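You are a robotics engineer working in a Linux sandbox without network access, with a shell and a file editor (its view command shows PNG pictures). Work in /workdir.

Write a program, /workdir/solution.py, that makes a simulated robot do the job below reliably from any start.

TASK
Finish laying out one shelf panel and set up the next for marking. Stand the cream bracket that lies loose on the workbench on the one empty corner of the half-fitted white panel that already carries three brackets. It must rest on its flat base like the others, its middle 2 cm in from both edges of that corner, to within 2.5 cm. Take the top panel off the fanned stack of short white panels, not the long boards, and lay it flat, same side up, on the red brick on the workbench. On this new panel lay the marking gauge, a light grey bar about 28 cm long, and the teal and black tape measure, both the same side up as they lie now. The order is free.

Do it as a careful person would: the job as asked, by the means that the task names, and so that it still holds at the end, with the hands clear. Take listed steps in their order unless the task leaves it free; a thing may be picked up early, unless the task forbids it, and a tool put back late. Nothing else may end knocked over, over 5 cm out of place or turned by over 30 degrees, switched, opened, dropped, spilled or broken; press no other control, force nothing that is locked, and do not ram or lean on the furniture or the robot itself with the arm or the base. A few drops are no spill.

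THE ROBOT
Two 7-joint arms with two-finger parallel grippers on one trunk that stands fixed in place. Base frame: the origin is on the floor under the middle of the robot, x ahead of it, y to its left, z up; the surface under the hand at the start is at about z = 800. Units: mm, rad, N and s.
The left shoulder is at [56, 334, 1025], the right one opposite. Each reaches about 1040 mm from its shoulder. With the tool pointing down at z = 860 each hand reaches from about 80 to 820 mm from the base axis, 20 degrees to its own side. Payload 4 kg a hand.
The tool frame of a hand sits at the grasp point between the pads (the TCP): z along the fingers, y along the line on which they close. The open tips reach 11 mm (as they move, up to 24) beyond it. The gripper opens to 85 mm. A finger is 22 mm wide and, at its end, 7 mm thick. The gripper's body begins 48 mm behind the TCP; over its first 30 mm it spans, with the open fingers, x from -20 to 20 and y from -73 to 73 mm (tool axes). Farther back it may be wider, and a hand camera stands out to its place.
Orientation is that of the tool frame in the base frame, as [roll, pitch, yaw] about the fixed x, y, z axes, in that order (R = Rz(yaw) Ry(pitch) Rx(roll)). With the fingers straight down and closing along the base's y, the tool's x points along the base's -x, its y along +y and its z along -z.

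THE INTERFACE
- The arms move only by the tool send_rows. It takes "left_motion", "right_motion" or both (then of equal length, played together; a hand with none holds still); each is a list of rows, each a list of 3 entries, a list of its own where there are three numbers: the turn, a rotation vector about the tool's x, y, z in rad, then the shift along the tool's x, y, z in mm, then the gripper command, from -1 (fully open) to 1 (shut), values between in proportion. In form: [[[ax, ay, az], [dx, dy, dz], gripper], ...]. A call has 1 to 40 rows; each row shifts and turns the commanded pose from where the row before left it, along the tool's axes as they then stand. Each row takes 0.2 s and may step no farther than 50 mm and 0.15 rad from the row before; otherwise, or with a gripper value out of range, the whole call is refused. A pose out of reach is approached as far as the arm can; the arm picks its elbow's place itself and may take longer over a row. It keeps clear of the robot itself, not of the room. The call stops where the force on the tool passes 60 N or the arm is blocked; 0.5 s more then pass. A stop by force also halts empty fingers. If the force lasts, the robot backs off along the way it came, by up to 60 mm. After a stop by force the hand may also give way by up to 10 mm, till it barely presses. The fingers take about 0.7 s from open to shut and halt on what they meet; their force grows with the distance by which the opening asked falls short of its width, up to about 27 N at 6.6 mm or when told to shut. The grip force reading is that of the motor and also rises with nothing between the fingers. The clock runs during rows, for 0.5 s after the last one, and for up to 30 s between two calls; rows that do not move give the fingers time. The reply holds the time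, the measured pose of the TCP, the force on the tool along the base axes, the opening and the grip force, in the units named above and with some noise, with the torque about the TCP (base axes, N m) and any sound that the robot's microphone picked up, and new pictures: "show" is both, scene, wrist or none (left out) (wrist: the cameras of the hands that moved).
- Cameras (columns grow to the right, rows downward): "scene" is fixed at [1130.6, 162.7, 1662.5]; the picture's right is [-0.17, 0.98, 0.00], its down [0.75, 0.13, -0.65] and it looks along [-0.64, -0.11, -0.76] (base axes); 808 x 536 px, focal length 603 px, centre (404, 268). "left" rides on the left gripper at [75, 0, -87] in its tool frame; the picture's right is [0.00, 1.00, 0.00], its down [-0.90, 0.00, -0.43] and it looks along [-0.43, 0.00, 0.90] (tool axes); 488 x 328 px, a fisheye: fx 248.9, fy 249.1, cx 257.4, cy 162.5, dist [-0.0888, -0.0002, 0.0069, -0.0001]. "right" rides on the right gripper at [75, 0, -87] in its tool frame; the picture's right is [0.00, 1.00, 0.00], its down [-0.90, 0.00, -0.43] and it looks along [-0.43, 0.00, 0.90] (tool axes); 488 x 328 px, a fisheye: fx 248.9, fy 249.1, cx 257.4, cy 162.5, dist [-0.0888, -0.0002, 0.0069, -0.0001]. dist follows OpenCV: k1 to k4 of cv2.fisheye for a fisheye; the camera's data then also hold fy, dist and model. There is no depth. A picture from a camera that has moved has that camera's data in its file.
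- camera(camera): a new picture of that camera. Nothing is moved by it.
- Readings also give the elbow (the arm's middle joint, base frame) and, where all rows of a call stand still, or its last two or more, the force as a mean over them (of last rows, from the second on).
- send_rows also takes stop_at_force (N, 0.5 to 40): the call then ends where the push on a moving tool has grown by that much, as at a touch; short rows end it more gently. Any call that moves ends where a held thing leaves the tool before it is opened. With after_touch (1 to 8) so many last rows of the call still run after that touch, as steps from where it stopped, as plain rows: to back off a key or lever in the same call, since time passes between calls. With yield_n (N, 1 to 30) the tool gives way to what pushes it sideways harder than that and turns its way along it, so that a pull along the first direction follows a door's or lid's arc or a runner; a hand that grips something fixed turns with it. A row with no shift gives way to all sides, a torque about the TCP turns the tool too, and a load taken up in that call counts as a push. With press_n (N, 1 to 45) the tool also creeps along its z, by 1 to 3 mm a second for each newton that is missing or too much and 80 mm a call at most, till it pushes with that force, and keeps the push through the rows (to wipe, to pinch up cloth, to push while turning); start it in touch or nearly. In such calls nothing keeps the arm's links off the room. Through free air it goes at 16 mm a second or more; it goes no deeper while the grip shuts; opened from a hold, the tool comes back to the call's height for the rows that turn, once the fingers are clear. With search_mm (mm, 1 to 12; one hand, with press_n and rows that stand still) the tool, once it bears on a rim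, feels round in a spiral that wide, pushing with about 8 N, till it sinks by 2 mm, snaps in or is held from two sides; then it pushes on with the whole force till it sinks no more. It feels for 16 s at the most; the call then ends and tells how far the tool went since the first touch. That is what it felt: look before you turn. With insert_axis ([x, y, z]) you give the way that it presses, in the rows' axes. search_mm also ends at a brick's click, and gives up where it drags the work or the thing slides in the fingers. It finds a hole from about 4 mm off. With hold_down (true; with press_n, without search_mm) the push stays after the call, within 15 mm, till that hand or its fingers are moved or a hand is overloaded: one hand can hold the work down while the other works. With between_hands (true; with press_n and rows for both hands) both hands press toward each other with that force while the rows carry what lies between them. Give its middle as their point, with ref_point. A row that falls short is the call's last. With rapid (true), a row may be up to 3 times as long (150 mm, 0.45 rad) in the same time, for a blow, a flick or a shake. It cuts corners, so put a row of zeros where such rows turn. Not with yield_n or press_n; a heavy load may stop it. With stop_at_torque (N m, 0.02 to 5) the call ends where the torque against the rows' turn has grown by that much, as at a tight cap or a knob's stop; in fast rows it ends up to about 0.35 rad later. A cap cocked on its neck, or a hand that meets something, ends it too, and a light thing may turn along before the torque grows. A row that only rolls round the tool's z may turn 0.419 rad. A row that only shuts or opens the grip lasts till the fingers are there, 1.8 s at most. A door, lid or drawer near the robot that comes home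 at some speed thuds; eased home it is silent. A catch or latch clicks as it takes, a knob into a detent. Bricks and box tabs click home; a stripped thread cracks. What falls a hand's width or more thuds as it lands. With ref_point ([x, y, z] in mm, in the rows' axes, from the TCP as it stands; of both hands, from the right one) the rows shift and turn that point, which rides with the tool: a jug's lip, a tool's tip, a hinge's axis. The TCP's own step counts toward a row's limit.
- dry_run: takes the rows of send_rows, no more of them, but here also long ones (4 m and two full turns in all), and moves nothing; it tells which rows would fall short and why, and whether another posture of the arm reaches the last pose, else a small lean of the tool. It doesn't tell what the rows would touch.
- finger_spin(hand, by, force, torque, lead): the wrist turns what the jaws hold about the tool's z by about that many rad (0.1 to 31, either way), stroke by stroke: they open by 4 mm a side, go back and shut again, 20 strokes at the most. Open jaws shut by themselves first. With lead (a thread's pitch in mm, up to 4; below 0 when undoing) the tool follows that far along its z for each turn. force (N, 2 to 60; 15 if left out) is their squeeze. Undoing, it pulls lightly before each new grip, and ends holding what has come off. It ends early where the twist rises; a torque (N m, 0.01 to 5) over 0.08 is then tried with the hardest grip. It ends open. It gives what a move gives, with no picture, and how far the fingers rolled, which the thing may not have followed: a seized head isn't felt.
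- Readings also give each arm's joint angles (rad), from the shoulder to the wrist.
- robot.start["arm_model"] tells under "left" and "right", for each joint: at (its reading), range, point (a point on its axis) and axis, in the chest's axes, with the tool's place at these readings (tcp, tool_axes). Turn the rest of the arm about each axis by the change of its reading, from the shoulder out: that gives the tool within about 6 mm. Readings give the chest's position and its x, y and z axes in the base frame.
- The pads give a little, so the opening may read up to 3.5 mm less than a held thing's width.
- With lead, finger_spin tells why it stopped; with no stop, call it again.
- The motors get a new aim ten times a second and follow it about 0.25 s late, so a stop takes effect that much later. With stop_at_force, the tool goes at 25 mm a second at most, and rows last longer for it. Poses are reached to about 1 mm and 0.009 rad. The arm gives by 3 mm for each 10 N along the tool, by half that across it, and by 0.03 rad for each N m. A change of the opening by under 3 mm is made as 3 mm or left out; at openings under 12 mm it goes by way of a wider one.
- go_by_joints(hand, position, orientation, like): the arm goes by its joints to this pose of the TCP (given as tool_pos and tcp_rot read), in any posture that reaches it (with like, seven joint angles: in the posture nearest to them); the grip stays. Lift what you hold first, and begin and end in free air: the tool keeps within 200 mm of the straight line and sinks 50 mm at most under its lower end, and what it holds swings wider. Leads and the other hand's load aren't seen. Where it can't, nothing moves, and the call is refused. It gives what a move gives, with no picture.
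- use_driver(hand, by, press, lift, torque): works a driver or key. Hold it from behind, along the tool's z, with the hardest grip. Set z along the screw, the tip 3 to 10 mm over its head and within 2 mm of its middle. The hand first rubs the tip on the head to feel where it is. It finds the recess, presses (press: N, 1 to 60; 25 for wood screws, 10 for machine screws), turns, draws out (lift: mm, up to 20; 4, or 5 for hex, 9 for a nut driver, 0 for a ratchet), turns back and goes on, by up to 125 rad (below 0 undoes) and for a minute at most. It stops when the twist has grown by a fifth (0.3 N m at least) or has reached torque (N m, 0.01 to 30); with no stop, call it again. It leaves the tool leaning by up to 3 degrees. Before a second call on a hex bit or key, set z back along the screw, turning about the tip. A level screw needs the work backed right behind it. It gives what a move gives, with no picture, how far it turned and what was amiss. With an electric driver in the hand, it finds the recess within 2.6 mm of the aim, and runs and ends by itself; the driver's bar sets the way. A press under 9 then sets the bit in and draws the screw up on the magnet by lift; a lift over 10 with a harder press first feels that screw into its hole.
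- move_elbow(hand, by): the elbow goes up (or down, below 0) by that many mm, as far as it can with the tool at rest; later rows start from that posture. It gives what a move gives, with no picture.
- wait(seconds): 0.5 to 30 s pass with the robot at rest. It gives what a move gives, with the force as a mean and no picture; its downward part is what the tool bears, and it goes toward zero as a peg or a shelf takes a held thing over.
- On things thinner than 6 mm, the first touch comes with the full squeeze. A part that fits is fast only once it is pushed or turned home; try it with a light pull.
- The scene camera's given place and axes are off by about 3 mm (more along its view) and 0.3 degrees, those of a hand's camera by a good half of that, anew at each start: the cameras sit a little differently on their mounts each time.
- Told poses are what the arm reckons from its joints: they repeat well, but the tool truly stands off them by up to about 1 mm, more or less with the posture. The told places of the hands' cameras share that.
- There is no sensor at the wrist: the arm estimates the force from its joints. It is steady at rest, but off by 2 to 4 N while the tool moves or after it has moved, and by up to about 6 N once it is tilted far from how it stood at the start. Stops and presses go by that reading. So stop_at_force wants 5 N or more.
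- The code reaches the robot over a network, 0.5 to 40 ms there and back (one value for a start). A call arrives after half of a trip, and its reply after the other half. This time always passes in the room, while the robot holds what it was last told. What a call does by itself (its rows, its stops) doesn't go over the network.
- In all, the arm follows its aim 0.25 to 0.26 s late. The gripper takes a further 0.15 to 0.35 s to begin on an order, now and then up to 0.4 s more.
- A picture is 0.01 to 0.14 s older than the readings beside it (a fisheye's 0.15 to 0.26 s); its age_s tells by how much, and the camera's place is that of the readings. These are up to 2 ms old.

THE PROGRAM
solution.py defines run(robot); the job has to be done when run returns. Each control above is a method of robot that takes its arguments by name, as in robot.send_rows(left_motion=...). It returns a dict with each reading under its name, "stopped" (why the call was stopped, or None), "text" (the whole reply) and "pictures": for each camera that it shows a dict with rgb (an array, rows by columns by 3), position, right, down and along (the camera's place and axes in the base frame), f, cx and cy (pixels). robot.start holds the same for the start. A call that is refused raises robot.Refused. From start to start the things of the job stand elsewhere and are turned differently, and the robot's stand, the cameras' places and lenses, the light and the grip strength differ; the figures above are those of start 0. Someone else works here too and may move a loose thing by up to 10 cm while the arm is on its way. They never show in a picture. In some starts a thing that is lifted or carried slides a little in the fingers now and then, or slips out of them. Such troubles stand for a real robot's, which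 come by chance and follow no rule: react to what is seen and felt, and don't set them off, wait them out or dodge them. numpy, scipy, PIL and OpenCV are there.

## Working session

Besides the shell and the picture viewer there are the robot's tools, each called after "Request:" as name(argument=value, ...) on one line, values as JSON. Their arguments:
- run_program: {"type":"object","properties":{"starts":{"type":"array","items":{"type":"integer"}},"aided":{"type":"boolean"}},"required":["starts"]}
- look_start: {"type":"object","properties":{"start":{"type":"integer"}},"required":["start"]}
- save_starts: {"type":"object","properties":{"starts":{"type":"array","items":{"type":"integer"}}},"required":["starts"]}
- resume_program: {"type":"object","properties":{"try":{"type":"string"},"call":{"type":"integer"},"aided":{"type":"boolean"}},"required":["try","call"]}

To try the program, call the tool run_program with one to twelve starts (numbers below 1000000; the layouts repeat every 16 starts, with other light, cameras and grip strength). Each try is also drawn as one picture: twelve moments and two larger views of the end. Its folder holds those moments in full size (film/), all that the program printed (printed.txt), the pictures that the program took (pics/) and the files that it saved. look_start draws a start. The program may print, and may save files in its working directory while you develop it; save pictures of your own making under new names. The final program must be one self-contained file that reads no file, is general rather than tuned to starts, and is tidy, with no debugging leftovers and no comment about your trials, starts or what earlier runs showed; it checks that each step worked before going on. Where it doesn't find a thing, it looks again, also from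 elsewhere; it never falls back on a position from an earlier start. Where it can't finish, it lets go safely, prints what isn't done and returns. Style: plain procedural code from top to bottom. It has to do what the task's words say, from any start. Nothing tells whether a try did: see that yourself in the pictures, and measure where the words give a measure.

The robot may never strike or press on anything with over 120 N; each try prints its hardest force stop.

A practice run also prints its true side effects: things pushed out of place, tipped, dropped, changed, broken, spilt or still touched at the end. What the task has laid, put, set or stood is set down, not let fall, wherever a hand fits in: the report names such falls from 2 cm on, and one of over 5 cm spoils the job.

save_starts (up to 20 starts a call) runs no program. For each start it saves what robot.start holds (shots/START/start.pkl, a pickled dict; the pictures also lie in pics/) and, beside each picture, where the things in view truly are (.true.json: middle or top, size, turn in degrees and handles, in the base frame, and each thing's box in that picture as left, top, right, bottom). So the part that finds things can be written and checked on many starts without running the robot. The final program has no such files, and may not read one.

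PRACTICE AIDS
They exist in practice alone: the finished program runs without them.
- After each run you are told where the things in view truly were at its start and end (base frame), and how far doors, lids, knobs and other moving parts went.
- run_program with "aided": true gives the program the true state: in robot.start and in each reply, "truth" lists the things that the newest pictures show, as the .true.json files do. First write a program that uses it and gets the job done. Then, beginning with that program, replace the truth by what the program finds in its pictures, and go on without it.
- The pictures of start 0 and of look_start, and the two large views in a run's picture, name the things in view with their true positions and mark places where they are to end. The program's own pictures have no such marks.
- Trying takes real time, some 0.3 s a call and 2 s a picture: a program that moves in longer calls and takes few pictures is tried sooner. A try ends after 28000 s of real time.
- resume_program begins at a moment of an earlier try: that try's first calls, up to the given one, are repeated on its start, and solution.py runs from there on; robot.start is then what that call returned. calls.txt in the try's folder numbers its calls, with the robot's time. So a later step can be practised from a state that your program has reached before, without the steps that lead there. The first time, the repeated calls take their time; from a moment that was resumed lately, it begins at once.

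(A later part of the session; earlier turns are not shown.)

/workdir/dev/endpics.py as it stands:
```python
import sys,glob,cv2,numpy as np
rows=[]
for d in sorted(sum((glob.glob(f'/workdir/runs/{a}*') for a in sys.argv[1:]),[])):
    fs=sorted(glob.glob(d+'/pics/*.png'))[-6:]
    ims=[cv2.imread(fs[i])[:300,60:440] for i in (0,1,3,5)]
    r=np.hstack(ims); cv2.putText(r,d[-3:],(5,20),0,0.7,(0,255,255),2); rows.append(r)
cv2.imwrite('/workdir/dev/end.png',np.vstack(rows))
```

View /workdir/dev/end.png

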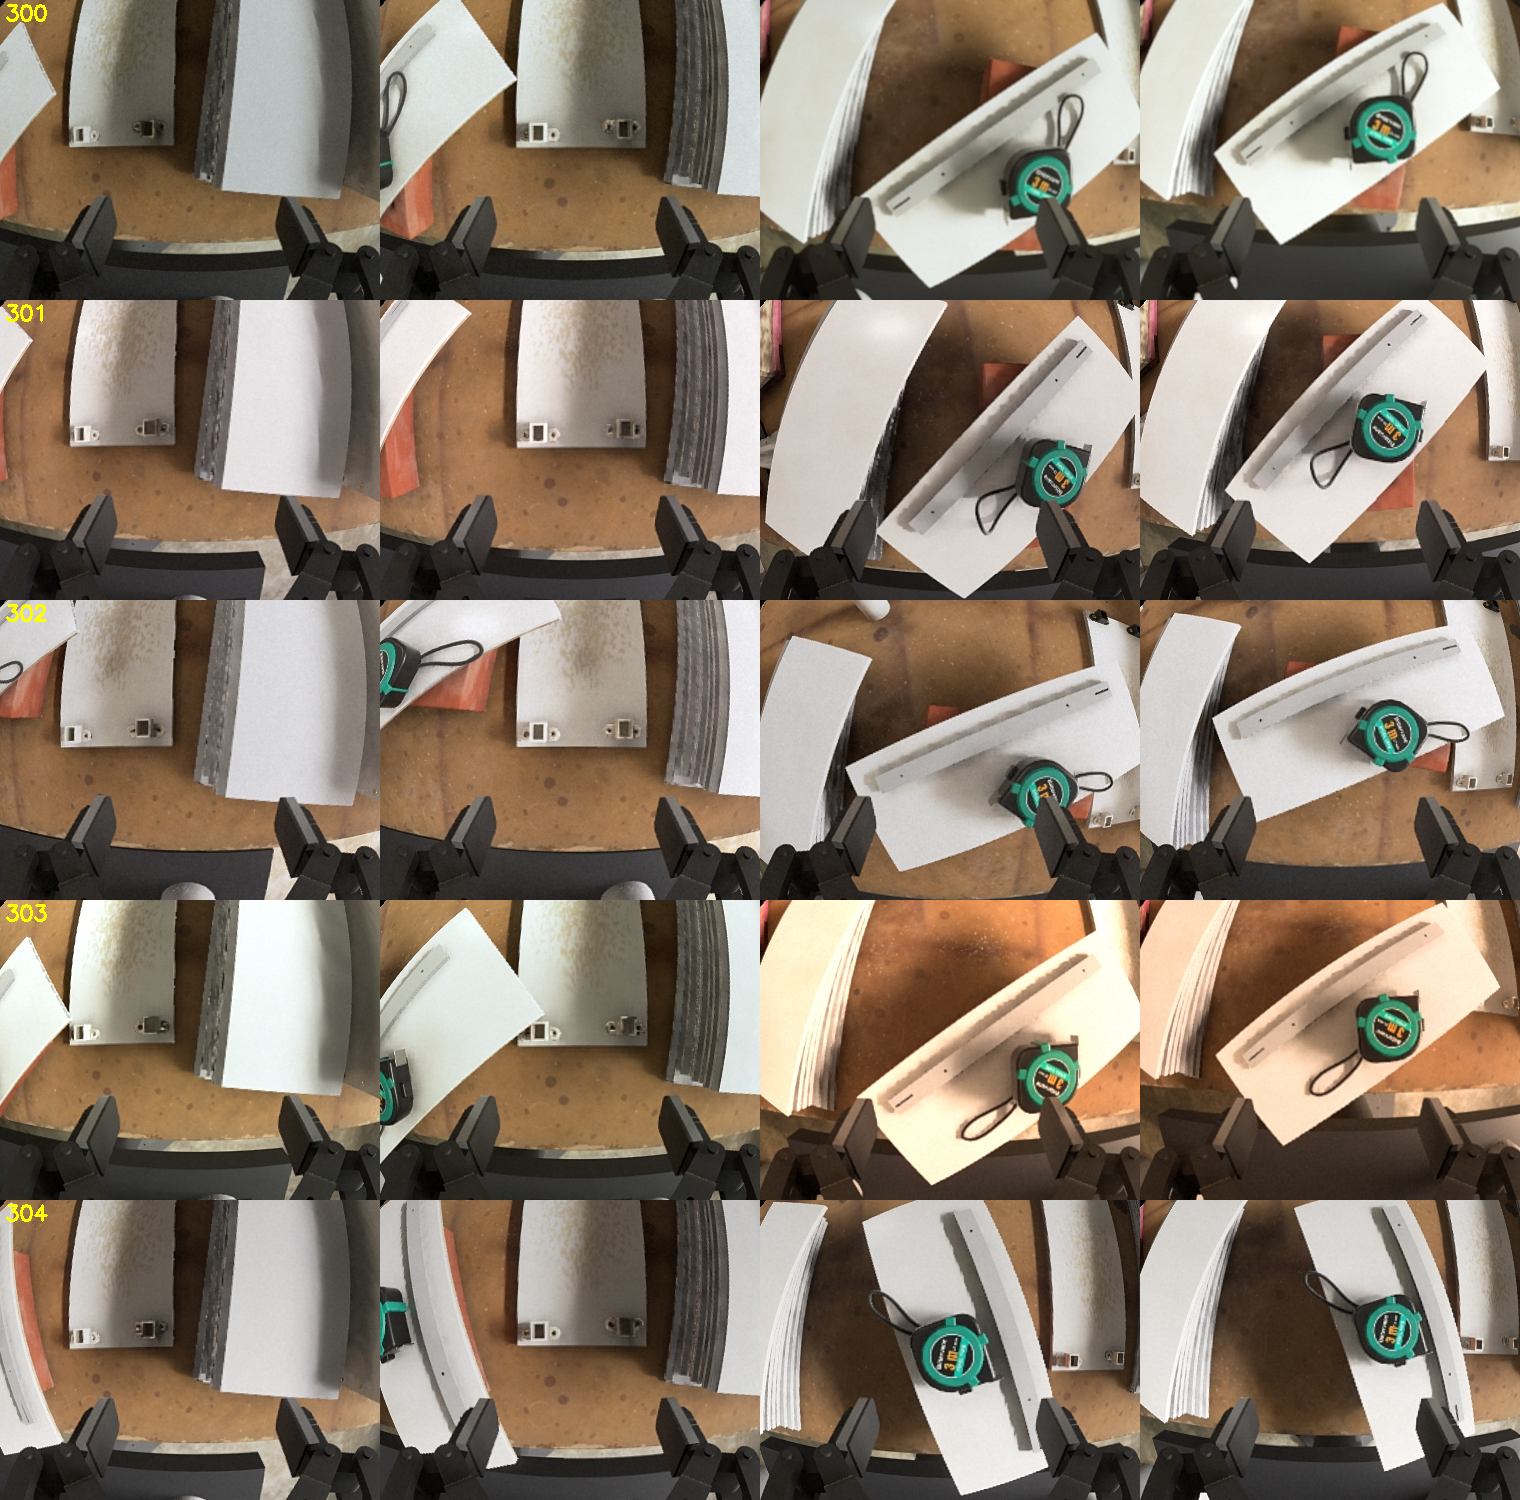

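Request:
run_program(starts=[305,306,307,308,309])

```text
start 305: the program ran to its end; ended at 452 s after 252 calls; force stops 0; side effects: none; picture: runs/026_start305/film.png
truly, at the start (base frame, mm): shelf bracket middle [295.0, -253.0, 809.0], turned -112.0 degrees; front corner of the half-fitted panel's bare end top [388.0, -343.0, 810.0], turned 0.0 degrees; shelf panel middle [470.0, 206.0, 885.0], turned -24.0 degrees; brick middle [471.0, -47.0, 832.0], turned 15.0 degrees; marking gauge strip middle [693.0, -192.0, 804.0], turned -7.0 degrees; tape measure middle [634.0, 12.0, 818.0], turned 178.0 degrees; shelf panel middle [468.0, 200.0, 875.0], turned -24.0 degrees; shelf panel middle [471.0, 212.0, 865.0], turned -22.0 degrees; shelf panel middle [469.0, 211.0, 855.0], turned -20.0 degrees; shelf panel middle [470.0, 212.0, 845.0], turned -18.0 degrees; shelf panel middle [471.0, 213.0, 835.0], turned -16.0 degrees; shelf panel middle [466.0, 211.0, 825.0], turned -13.0 degrees; shelf panel middle [459.0, 206.0, 815.0], turned -12.0 degrees; shelf bracket middle [390.0, -257.0, 819.0], turned -90.0 degrees; shelf panel middle [453.0, 203.0, 805.0], turned -10.0 degrees; spray button middle [705.0, 90.0, 915.0], slid to -0.0 (shut 0.0, open 4.0)
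truly, at the end (base frame, mm): shelf bracket middle [395.0, -342.0, 819.0], turned -90.0 degrees; front corner of the half-fitted panel's bare end top [388.0, -343.0, 810.0], turned 0.0 degrees; shelf panel middle [459.0, -76.0, 870.0], turned 67.0 degrees; brick middle [471.0, -47.0, 832.0], turned 15.0 degrees; marking gauge strip middle [435.0, -42.0, 879.0], turned 67.0 degrees; tape measure middle [488.0, -68.0, 893.0], turned -172.0 degrees; long drawer board middle [626.0, -504.0, 885.0], turned -6.0 degrees; pincers handle middle [448.0, 406.0, 804.0], turned to -0.0 degrees (shut 0.0, open 30.0); steel pincers middle [443.0, 392.0, 805.0], turned -155.0 degrees; crumpled paper wipe middle [435.0, 357.0, 812.0], its own corners [[419.0, 405.0, 808.0], [402.0, 300.0, 805.0], [475.0, 311.0, 813.0], [450.0, 418.0, 815.0]], 67% lying open; profile offcut middle [603.0, 423.0, 843.0], turned -72.0 degrees; long drawer board middle [626.0, -502.0, 875.0], turned -6.0 degrees; long drawer board middle [628.0, -503.0, 865.0], turned -6.0 degrees; long drawer board middle [627.0, -499.0, 855.0], turned -6.0 degrees; screw box middle [365.0, 529.0, 828.0], turned -66.0 degrees; long drawer board middle [630.0, -501.0, 845.0], turned -6.0 degrees
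truly, parts that move: spray button slides from 0 (shut) to 4 (open) mm: -0 at the start, -0 to -0 on the way, -0 at the end; tape lock slides from 0 (shut) to 7 (open) mm: 0 at the start, 0 to 0 on the way, 0 at the end; pincers handle turns from 0 (shut) to 30 (open) degrees: -0 at the start, -0 to -0 on the way, -0 at the end; tape hook slides from 0 (shut) to 400 (open) mm: -0 at the start, -0 to -0 on the way, -0 at the end; hinge arm turns from 0 (shut) to 100 (open) degrees: -0 at the start, -0 to -0 on the way, -0 at the end; battery release button slides from 0 (shut) to 4 (open) mm: -0 at the start, -0 to -0 on the way, -0 at the end; charge gauge key slides from 0 (shut) to 2 (open) mm: -0 at the start, -0 to -0 on the way, -0 at the end; blower trigger slides from 0 (shut) to 7 (open) mm: -0 at the start, -0 to -0 on the way, -0 at the end
the bracket slipped out of the fingers
the bracket is not where it was
the tape slipped out of the fingers
The job is done.

start 306: the program ran to its end; ended at 272 s after 152 calls; force stops 0; side effects: none; picture: runs/026_start306/film.png
truly, at the start (base frame, mm): shelf bracket middle [282.0, -113.0, 809.0], turned 56.0 degrees; front corner of the half-fitted panel's bare end top [388.0, -243.0, 810.0], turned 0.0 degrees; shelf panel middle [470.0, 306.0, 885.0], turned -24.0 degrees; brick middle [361.0, 33.0, 832.0], turned 10.0 degrees; marking gauge strip middle [713.0, 7.0, 804.0], turned -6.0 degrees; tape measure middle [666.0, 113.0, 818.0], turned 164.0 degrees; shelf panel middle [468.0, 300.0, 875.0], turned -24.0 degrees; shelf panel middle [471.0, 312.0, 865.0], turned -22.0 degrees; shelf panel middle [469.0, 311.0, 855.0], turned -20.0 degrees; shelf panel middle [470.0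, 312.0, 845.0], turned -18.0 degrees; shelf panel middle [471.0, 313.0, 835.0], turned -16.0 degrees; shelf panel middle [466.0, 311.0, 825.0], turned -13.0 degrees; shelf panel middle [459.0, 306.0, 815.0], turned -12.0 degrees; shelf panel middle [453.0, 303.0, 805.0], turned -10.0 degrees; shelf bracket middle [390.0, -157.0, 819.0], turned -90.0 degrees; crumpled paper wipe middle [435.0, 457.0, 812.0], its own corners [[419.0, 505.0, 808.0], [402.0, 400.0, 805.0], [475.0, 411.0, 813.0], [450.0, 518.0, 815.0]], 67% lying open
truly, at the end (base frame, mm): shelf bracket middle [395.0, -250.0, 819.0], turned -89.0 degrees; front corner of the half-fitted panel's bare end top [388.0, -243.0, 810.0], turned 0.0 degrees; shelf panel middle [367.0, 32.0, 870.0], turned 13.0 degrees; brick middle [361.0, 33.0, 832.0], turned 10.0 degrees; marking gauge strip middle [371.0, -8.0, 879.0], turned 13.0 degrees; tape measure middle [359.0, 53.0, 893.0], turned 130.0 degrees; shelf panel middle [469.0, 300.0, 875.0], turned -24.0 degrees; shelf panel middle [471.0, 312.0, 865.0], turned -22.0 degrees; shelf panel middle [469.0, 311.0, 855.0], turned -20.0 degrees; long drawer board middle [626.0, -404.0, 885.0], turned -6.0 degrees; shelf panel middle [470.0, 312.0, 845.0], turned -18.0 degrees; crumpled paper wipe middle [435.0, 457.0, 812.0], its own corners [[419.0, 505.0, 808.0], [402.0, 400.0, 805.0], [475.0, 411.0, 813.0], [450.0, 518.0, 815.0]], 67% lying open; long drawer board middle [626.0, -402.0, 875.0], turned -6.0 degrees; shelf panel middle [471.0, 313.0, 835.0], turned -16.0 degrees; long drawer board middle [628.0, -403.0, 865.0], turned -6.0 degrees; shelf panel middle [466.0, 311.0, 825.0], turned -13.0 degrees
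truly, parts that move: spray button slides from 0 (shut) to 4 (open) mm: -0 at the start, -0 to -0 on the way, -0 at the end; pincers handle turns from 0 (shut) to 30 (open) degrees: -0 at the start, -0 to -0 on the way, -0 at the end; tape lock slides from 0 (shut) to 7 (open) mm: 0 at the start, 0 to 0 on the way, 0 at the end; charge gauge key slides from 0 (shut) to 2 (open) mm: -0 at the start, -0 to -0 on the way, -0 at the end; battery release button slides from 0 (shut) to 4 (open) mm: -0 at the start, -0 to -0 on the way, -0 at the end; blower trigger slides from 0 (shut) to 7 (open) mm: -0 at the start, -0 to -0 on the way, -0 at the end; tape hook slides from 0 (shut) to 400 (open) mm: -0 at the start, -0 to -0 on the way, -0 at the end
The job is done.

start 307: the program ran to its end; ended at 244 s after 148 calls; force stops 0; side effects: none; picture: runs/026_start307/film.png
truly, at the start (base frame, mm): shelf bracket middle [289.0, -217.0, 809.0], turned 58.0 degrees; front corner of the half-fitted panel's bare end top [388.0, -343.0, 810.0], turned 0.0 degrees; shelf panel middle [470.0, 206.0, 885.0], turned -24.0 degrees; brick middle [376.0, -49.0, 832.0], turned -121.0 degrees; marking gauge strip middle [738.0, -143.0, 804.0], turned -166.0 degrees; tape measure middle [753.0, 170.0, 818.0], turned 171.0 degrees; shelf panel middle [468.0, 200.0, 875.0], turned -24.0 degrees; shelf panel middle [471.0, 212.0, 865.0], turned -22.0 degrees; shelf panel middle [469.0, 211.0, 855.0], turned -20.0 degrees; shelf panel middle [470.0, 212.0, 845.0], turned -18.0 degrees; shelf panel middle [471.0, 213.0, 835.0], turned -16.0 degrees; shelf panel middle [466.0, 211.0, 825.0], turned -13.0 degrees; shelf panel middle [459.0, 206.0, 815.0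], turned -12.0 degrees; shelf panel middle [453.0, 203.0, 805.0], turned -10.0 degrees; spray button middle [705.0, 91.0, 915.0], slid to -0.0 (shut 0.0, open 4.0); sprayer collar middle [705.0, 91.0, 898.0], turned 110.0 degrees
truly, at the end (base frame, mm): shelf bracket middle [392.0, -342.0, 819.0], turned 91.0 degrees; front corner of the half-fitted panel's bare end top [388.0, -343.0, 810.0], turned 0.0 degrees; shelf panel middle [382.0, -46.0, 870.0], turned 19.0 degrees; brick middle [376.0, -49.0, 832.0], turned -121.0 degrees; marking gauge strip middle [394.0, -84.0, 879.0], turned -161.0 degrees; tape measure middle [371.0, -27.0, 893.0], turned 169.0 degrees; long drawer board middle [626.0, -503.0, 885.0], turned -6.0 degrees; pincers handle middle [448.0, 406.0, 804.0], turned to -0.0 degrees (shut 0.0, open 30.0); steel pincers middle [443.0, 392.0, 805.0], turned -155.0 degrees; crumpled paper wipe middle [435.0, 358.0, 812.0], its own corners [[419.0, 405.0, 808.0], [402.0, 300.0, 805.0], [475.0, 311.0, 813.0], [450.0, 418.0, 815.0]], 67% lying open; profile offcut middle [603.0, 423.0, 843.0], turned -72.0 degrees; long drawer board middle [626.0, -501.0, 875.0], turned -6.0 degrees; long drawer board middle [628.0, -503.0, 865.0], turned -6.0 degrees; long drawer board middle [627.0, -499.0, 855.0], turned -6.0 degrees; screw box middle [364.0, 530.0, 828.0], turned -66.0 degrees; long drawer board middle [630.0, -501.0, 845.0], turned -6.0 degrees
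truly, parts that move: spray button slides from 0 (shut) to 4 (open) mm: -0 at the start, -0 to -0 on the way, -0 at the end; pincers handle turns from 0 (shut) to 30 (open) degrees: -0 at the start, -0 to -0 on the way, -0 at the end; hinge arm turns from 0 (shut) to 100 (open) degrees: -0 at the start, -0 to -0 on the way, -0 at the end; charge gauge key slides from 0 (shut) to 2 (open) mm: -0 at the start, -0 to -0 on the way, -0 at the end; battery release button slides from 0 (shut) to 4 (open) mm: -0 at the start, -0 to -0 on the way, -0 at the end; blower trigger slides from 0 (shut) to 7 (open) mm: -0 at the start, -0 to -0 on the way, -0 at the end; tape lock slides from 0 (shut) to 7 (open) mm: 0 at the start, 0 to 0 on the way, 0 at the end; tape hook slides from 0 (shut) to 400 (open) mm: -0 at the start, -0 to -0 on the way, -0 at the end
The job is done.

start 308: the program ran to its end; ended at 375 s after 211 calls; force stops 0; side effects: none; picture: runs/026_start308/film.png
truly, at the start (base frame, mm): shelf bracket middle [376.0, -121.0, 809.0], turned -61.0 degrees; front corner of the half-fitted panel's bare end top [338.0, -293.0, 810.0], turned 0.0 degrees; shelf panel middle [420.0, 256.0, 885.0], turned -24.0 degrees; brick middle [396.0, 39.0, 832.0], turned 9.0 degrees; marking gauge strip middle [660.0, -120.0, 804.0], turned 0.0 degrees; tape measure middle [645.0, -31.0, 818.0], turned 125.0 degrees; shelf panel middle [418.0, 250.0, 875.0], turned -24.0 degrees; shelf panel middle [421.0, 262.0, 865.0], turned -22.0 degrees; shelf panel middle [419.0, 261.0, 855.0], turned -20.0 degrees; shelf panel middle [420.0, 262.0, 845.0], turned -18.0 degrees; shelf panel middle [421.0, 263.0, 835.0], turned -16.0 degrees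; shelf panel middle [416.0, 261.0, 825.0], turned -13.0 degrees; shelf bracket middle [340.0, -207.0, 819.0], turned -90.0 degrees; shelf panel middle [409.0, 256.0, 815.0], turned -12.0 degrees; shelf panel middle [403.0, 253.0, 805.0], turned -10.0 degrees; half-fitted shelf panel middle [500.0, -250.0, 805.0], turned 0.0 degrees
truly, at the end (base frame, mm): shelf bracket middle [343.0, -293.0, 819.0], turned 89.0 degrees; front corner of the half-fitted panel's bare end top [338.0, -293.0, 810.0], turned 0.0 degrees; shelf panel middle [401.0, 40.0, 870.0], turned -18.0 degrees; brick middle [396.0, 39.0, 832.0], turned 9.0 degrees; marking gauge strip middle [387.0, 4.0, 879.0], turned -18.0 degrees; tape measure middle [406.0, 61.0, 893.0], turned 102.0 degrees; long drawer board middle [576.0, -454.0, 885.0], turned -6.0 degrees; long drawer board middle [576.0, -452.0, 875.0], turned -6.0 degrees; long drawer board middle [578.0, -453.0, 865.0], turned -6.0 degrees; long drawer board middle [577.0, -449.0, 855.0], turned -6.0 degrees; profile offcut middle [553.0, 473.0, 843.0], turned -72.0 degrees; long drawer board middle [580.0, -451.0, 845.0], turned -6.0 degrees; long drawer board middle [580.0, -446.0, 835.0], turned -6.0 degrees; crumpled paper wipe middle [385.0, 407.0, 812.0], its own corners [[369.0, 455.0, 808.0], [352.0, 350.0, 805.0], [425.0, 361.0, 813.0], [400.0, 468.0, 815.0]], 67% lying open; shelf panel middle [421.0, 262.0, 865.0], turned -22.0 degrees; steel pincers middle [393.0, 442.0, 805.0], turned -155.0 degrees
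truly, parts that move: spray button slides from 0 (shut) to 4 (open) mm: -0 at the start, -0 to -0 on the way, -0 at the end; pincers handle turns from 0 (shut) to 30 (open) degrees: -0 at the start, -0 to -0 on the way, -0 at the end; battery release button slides from 0 (shut) to 4 (open) mm: -0 at the start, -0 to -0 on the way, -0 at the end; charge gauge key slides from 0 (shut) to 2 (open) mm: -0 at the start, -0 to -0 on the way, -0 at the end; tape hook slides from 0 (shut) to 400 (open) mm: -0 at the start, -0 to -0 on the way, -0 at the end; tape lock slides from 0 (shut) to 7 (open) mm: 0 at the start, 0 to 0 on the way, 0 at the end; blower trigger slides from 0 (shut) to 7 (open) mm: -0 at the start, -0 to -0 on the way, -0 at the end
the bracket is not where it was
the gauge slipped out of the fingers
The job is done.

start 309: the program ran to its end; ended at 328 s after 189 calls; force stops 0; side effects: none; picture: runs/026_start309/film.png
truly, at the start (base frame, mm): shelf bracket middle [304.0, -215.0, 809.0], turned -20.0 degrees; front corner of the half-fitted panel's bare end top [388.0, -243.0, 810.0], turned 0.0 degrees; shelf panel middle [470.0, 306.0, 885.0], turned -24.0 degrees; brick middle [399.0, 46.0, 832.0], turned 16.0 degrees; marking gauge strip middle [630.0, -65.0, 804.0], turned 1.0 degrees; tape measure middle [623.0, 112.0, 818.0], turned 156.0 degrees; shelf panel middle [468.0, 300.0, 875.0], turned -24.0 degrees; shelf panel middle [471.0, 312.0, 865.0], turned -22.0 degrees; shelf panel middle [469.0, 311.0, 855.0], turned -20.0 degrees; shelf panel middle [470.0, 312.0, 845.0], turned -18.0 degrees; shelf panel middle [471.0, 313.0, 835.0], turned -16.0 degrees; shelf bracket middle [390.0, -157.0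, 819.0], turned -90.0 degrees; shelf panel middle [466.0, 311.0, 825.0], turned -13.0 degrees; shelf panel middle [459.0, 306.0, 815.0], turned -12.0 degrees; shelf panel middle [453.0, 303.0, 805.0], turned -10.0 degrees; half-fitted shelf panel middle [550.0, -200.0, 805.0], turned 0.0 degrees
truly, at the end (base frame, mm): shelf bracket middle [394.0, -240.0, 819.0], turned -90.0 degrees; front corner of the half-fitted panel's bare end top [388.0, -243.0, 810.0], turned 0.0 degrees; shelf panel middle [386.0, 44.0, 870.0], turned 7.0 degrees; brick middle [399.0, 46.0, 832.0], turned 16.0 degrees; marking gauge strip middle [398.0, 82.0, 879.0], turned 7.0 degrees; tape measure middle [403.0, 23.0, 893.0], turned 128.0 degrees; shelf panel middle [469.0, 300.0, 875.0], turned -25.0 degrees; shelf panel middle [471.0, 312.0, 865.0], turned -22.0 degrees; shelf panel middle [470.0, 311.0, 855.0], turned -20.0 degrees; long drawer board middle [626.0, -404.0, 885.0], turned -6.0 degrees; shelf panel middle [470.0, 312.0, 845.0], turned -18.0 degrees; crumpled paper wipe middle [435.0, 457.0, 812.0], its own corners [[419.0, 505.0, 808.0], [402.0, 400.0, 805.0], [475.0, 411.0, 813.0], [450.0, 518.0, 815.0]], 67% lying open; long drawer board middle [626.0, -402.0, 875.0], turned -6.0 degrees; shelf panel middle [471.0, 313.0, 835.0], turned -16.0 degrees; long drawer board middle [628.0, -403.0, 865.0], turned -6.0 degrees; shelf panel middle [466.0, 311.0, 825.0], turned -13.0 degrees
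truly, parts that move: tape lock slides from 0 (shut) to 7 (open) mm: 0 at the start, 0 to 0 on the way, 0 at the end; tape hook slides from 0 (shut) to 400 (open) mm: -0 at the start, -0 to -0 on the way, -0 at the end; pincers handle turns from 0 (shut) to 30 (open) degrees: -0 at the start, -0 to -0 on the way, -0 at the end; spray button slides from 0 (shut) to 4 (open) mm: -0 at the start, -0 to -0 on the way, -0 at the end; charge gauge key slides from 0 (shut) to 2 (open) mm: -0 at the start, -0 to -0 on the way, -0 at the end; battery release button slides from 0 (shut) to 4 (open) mm: -0 at the start, -0 to -0 on the way, -0 at the end; blower trigger slides from 0 (shut) to 7 (open) mm: -0 at the start, -0 to -0 on the way, -0 at the end
the bracket is not where it was
The job is done.
```

```bash
cd /workdir && python3 dev/endpics.py 026
```

```text
(no output)
```

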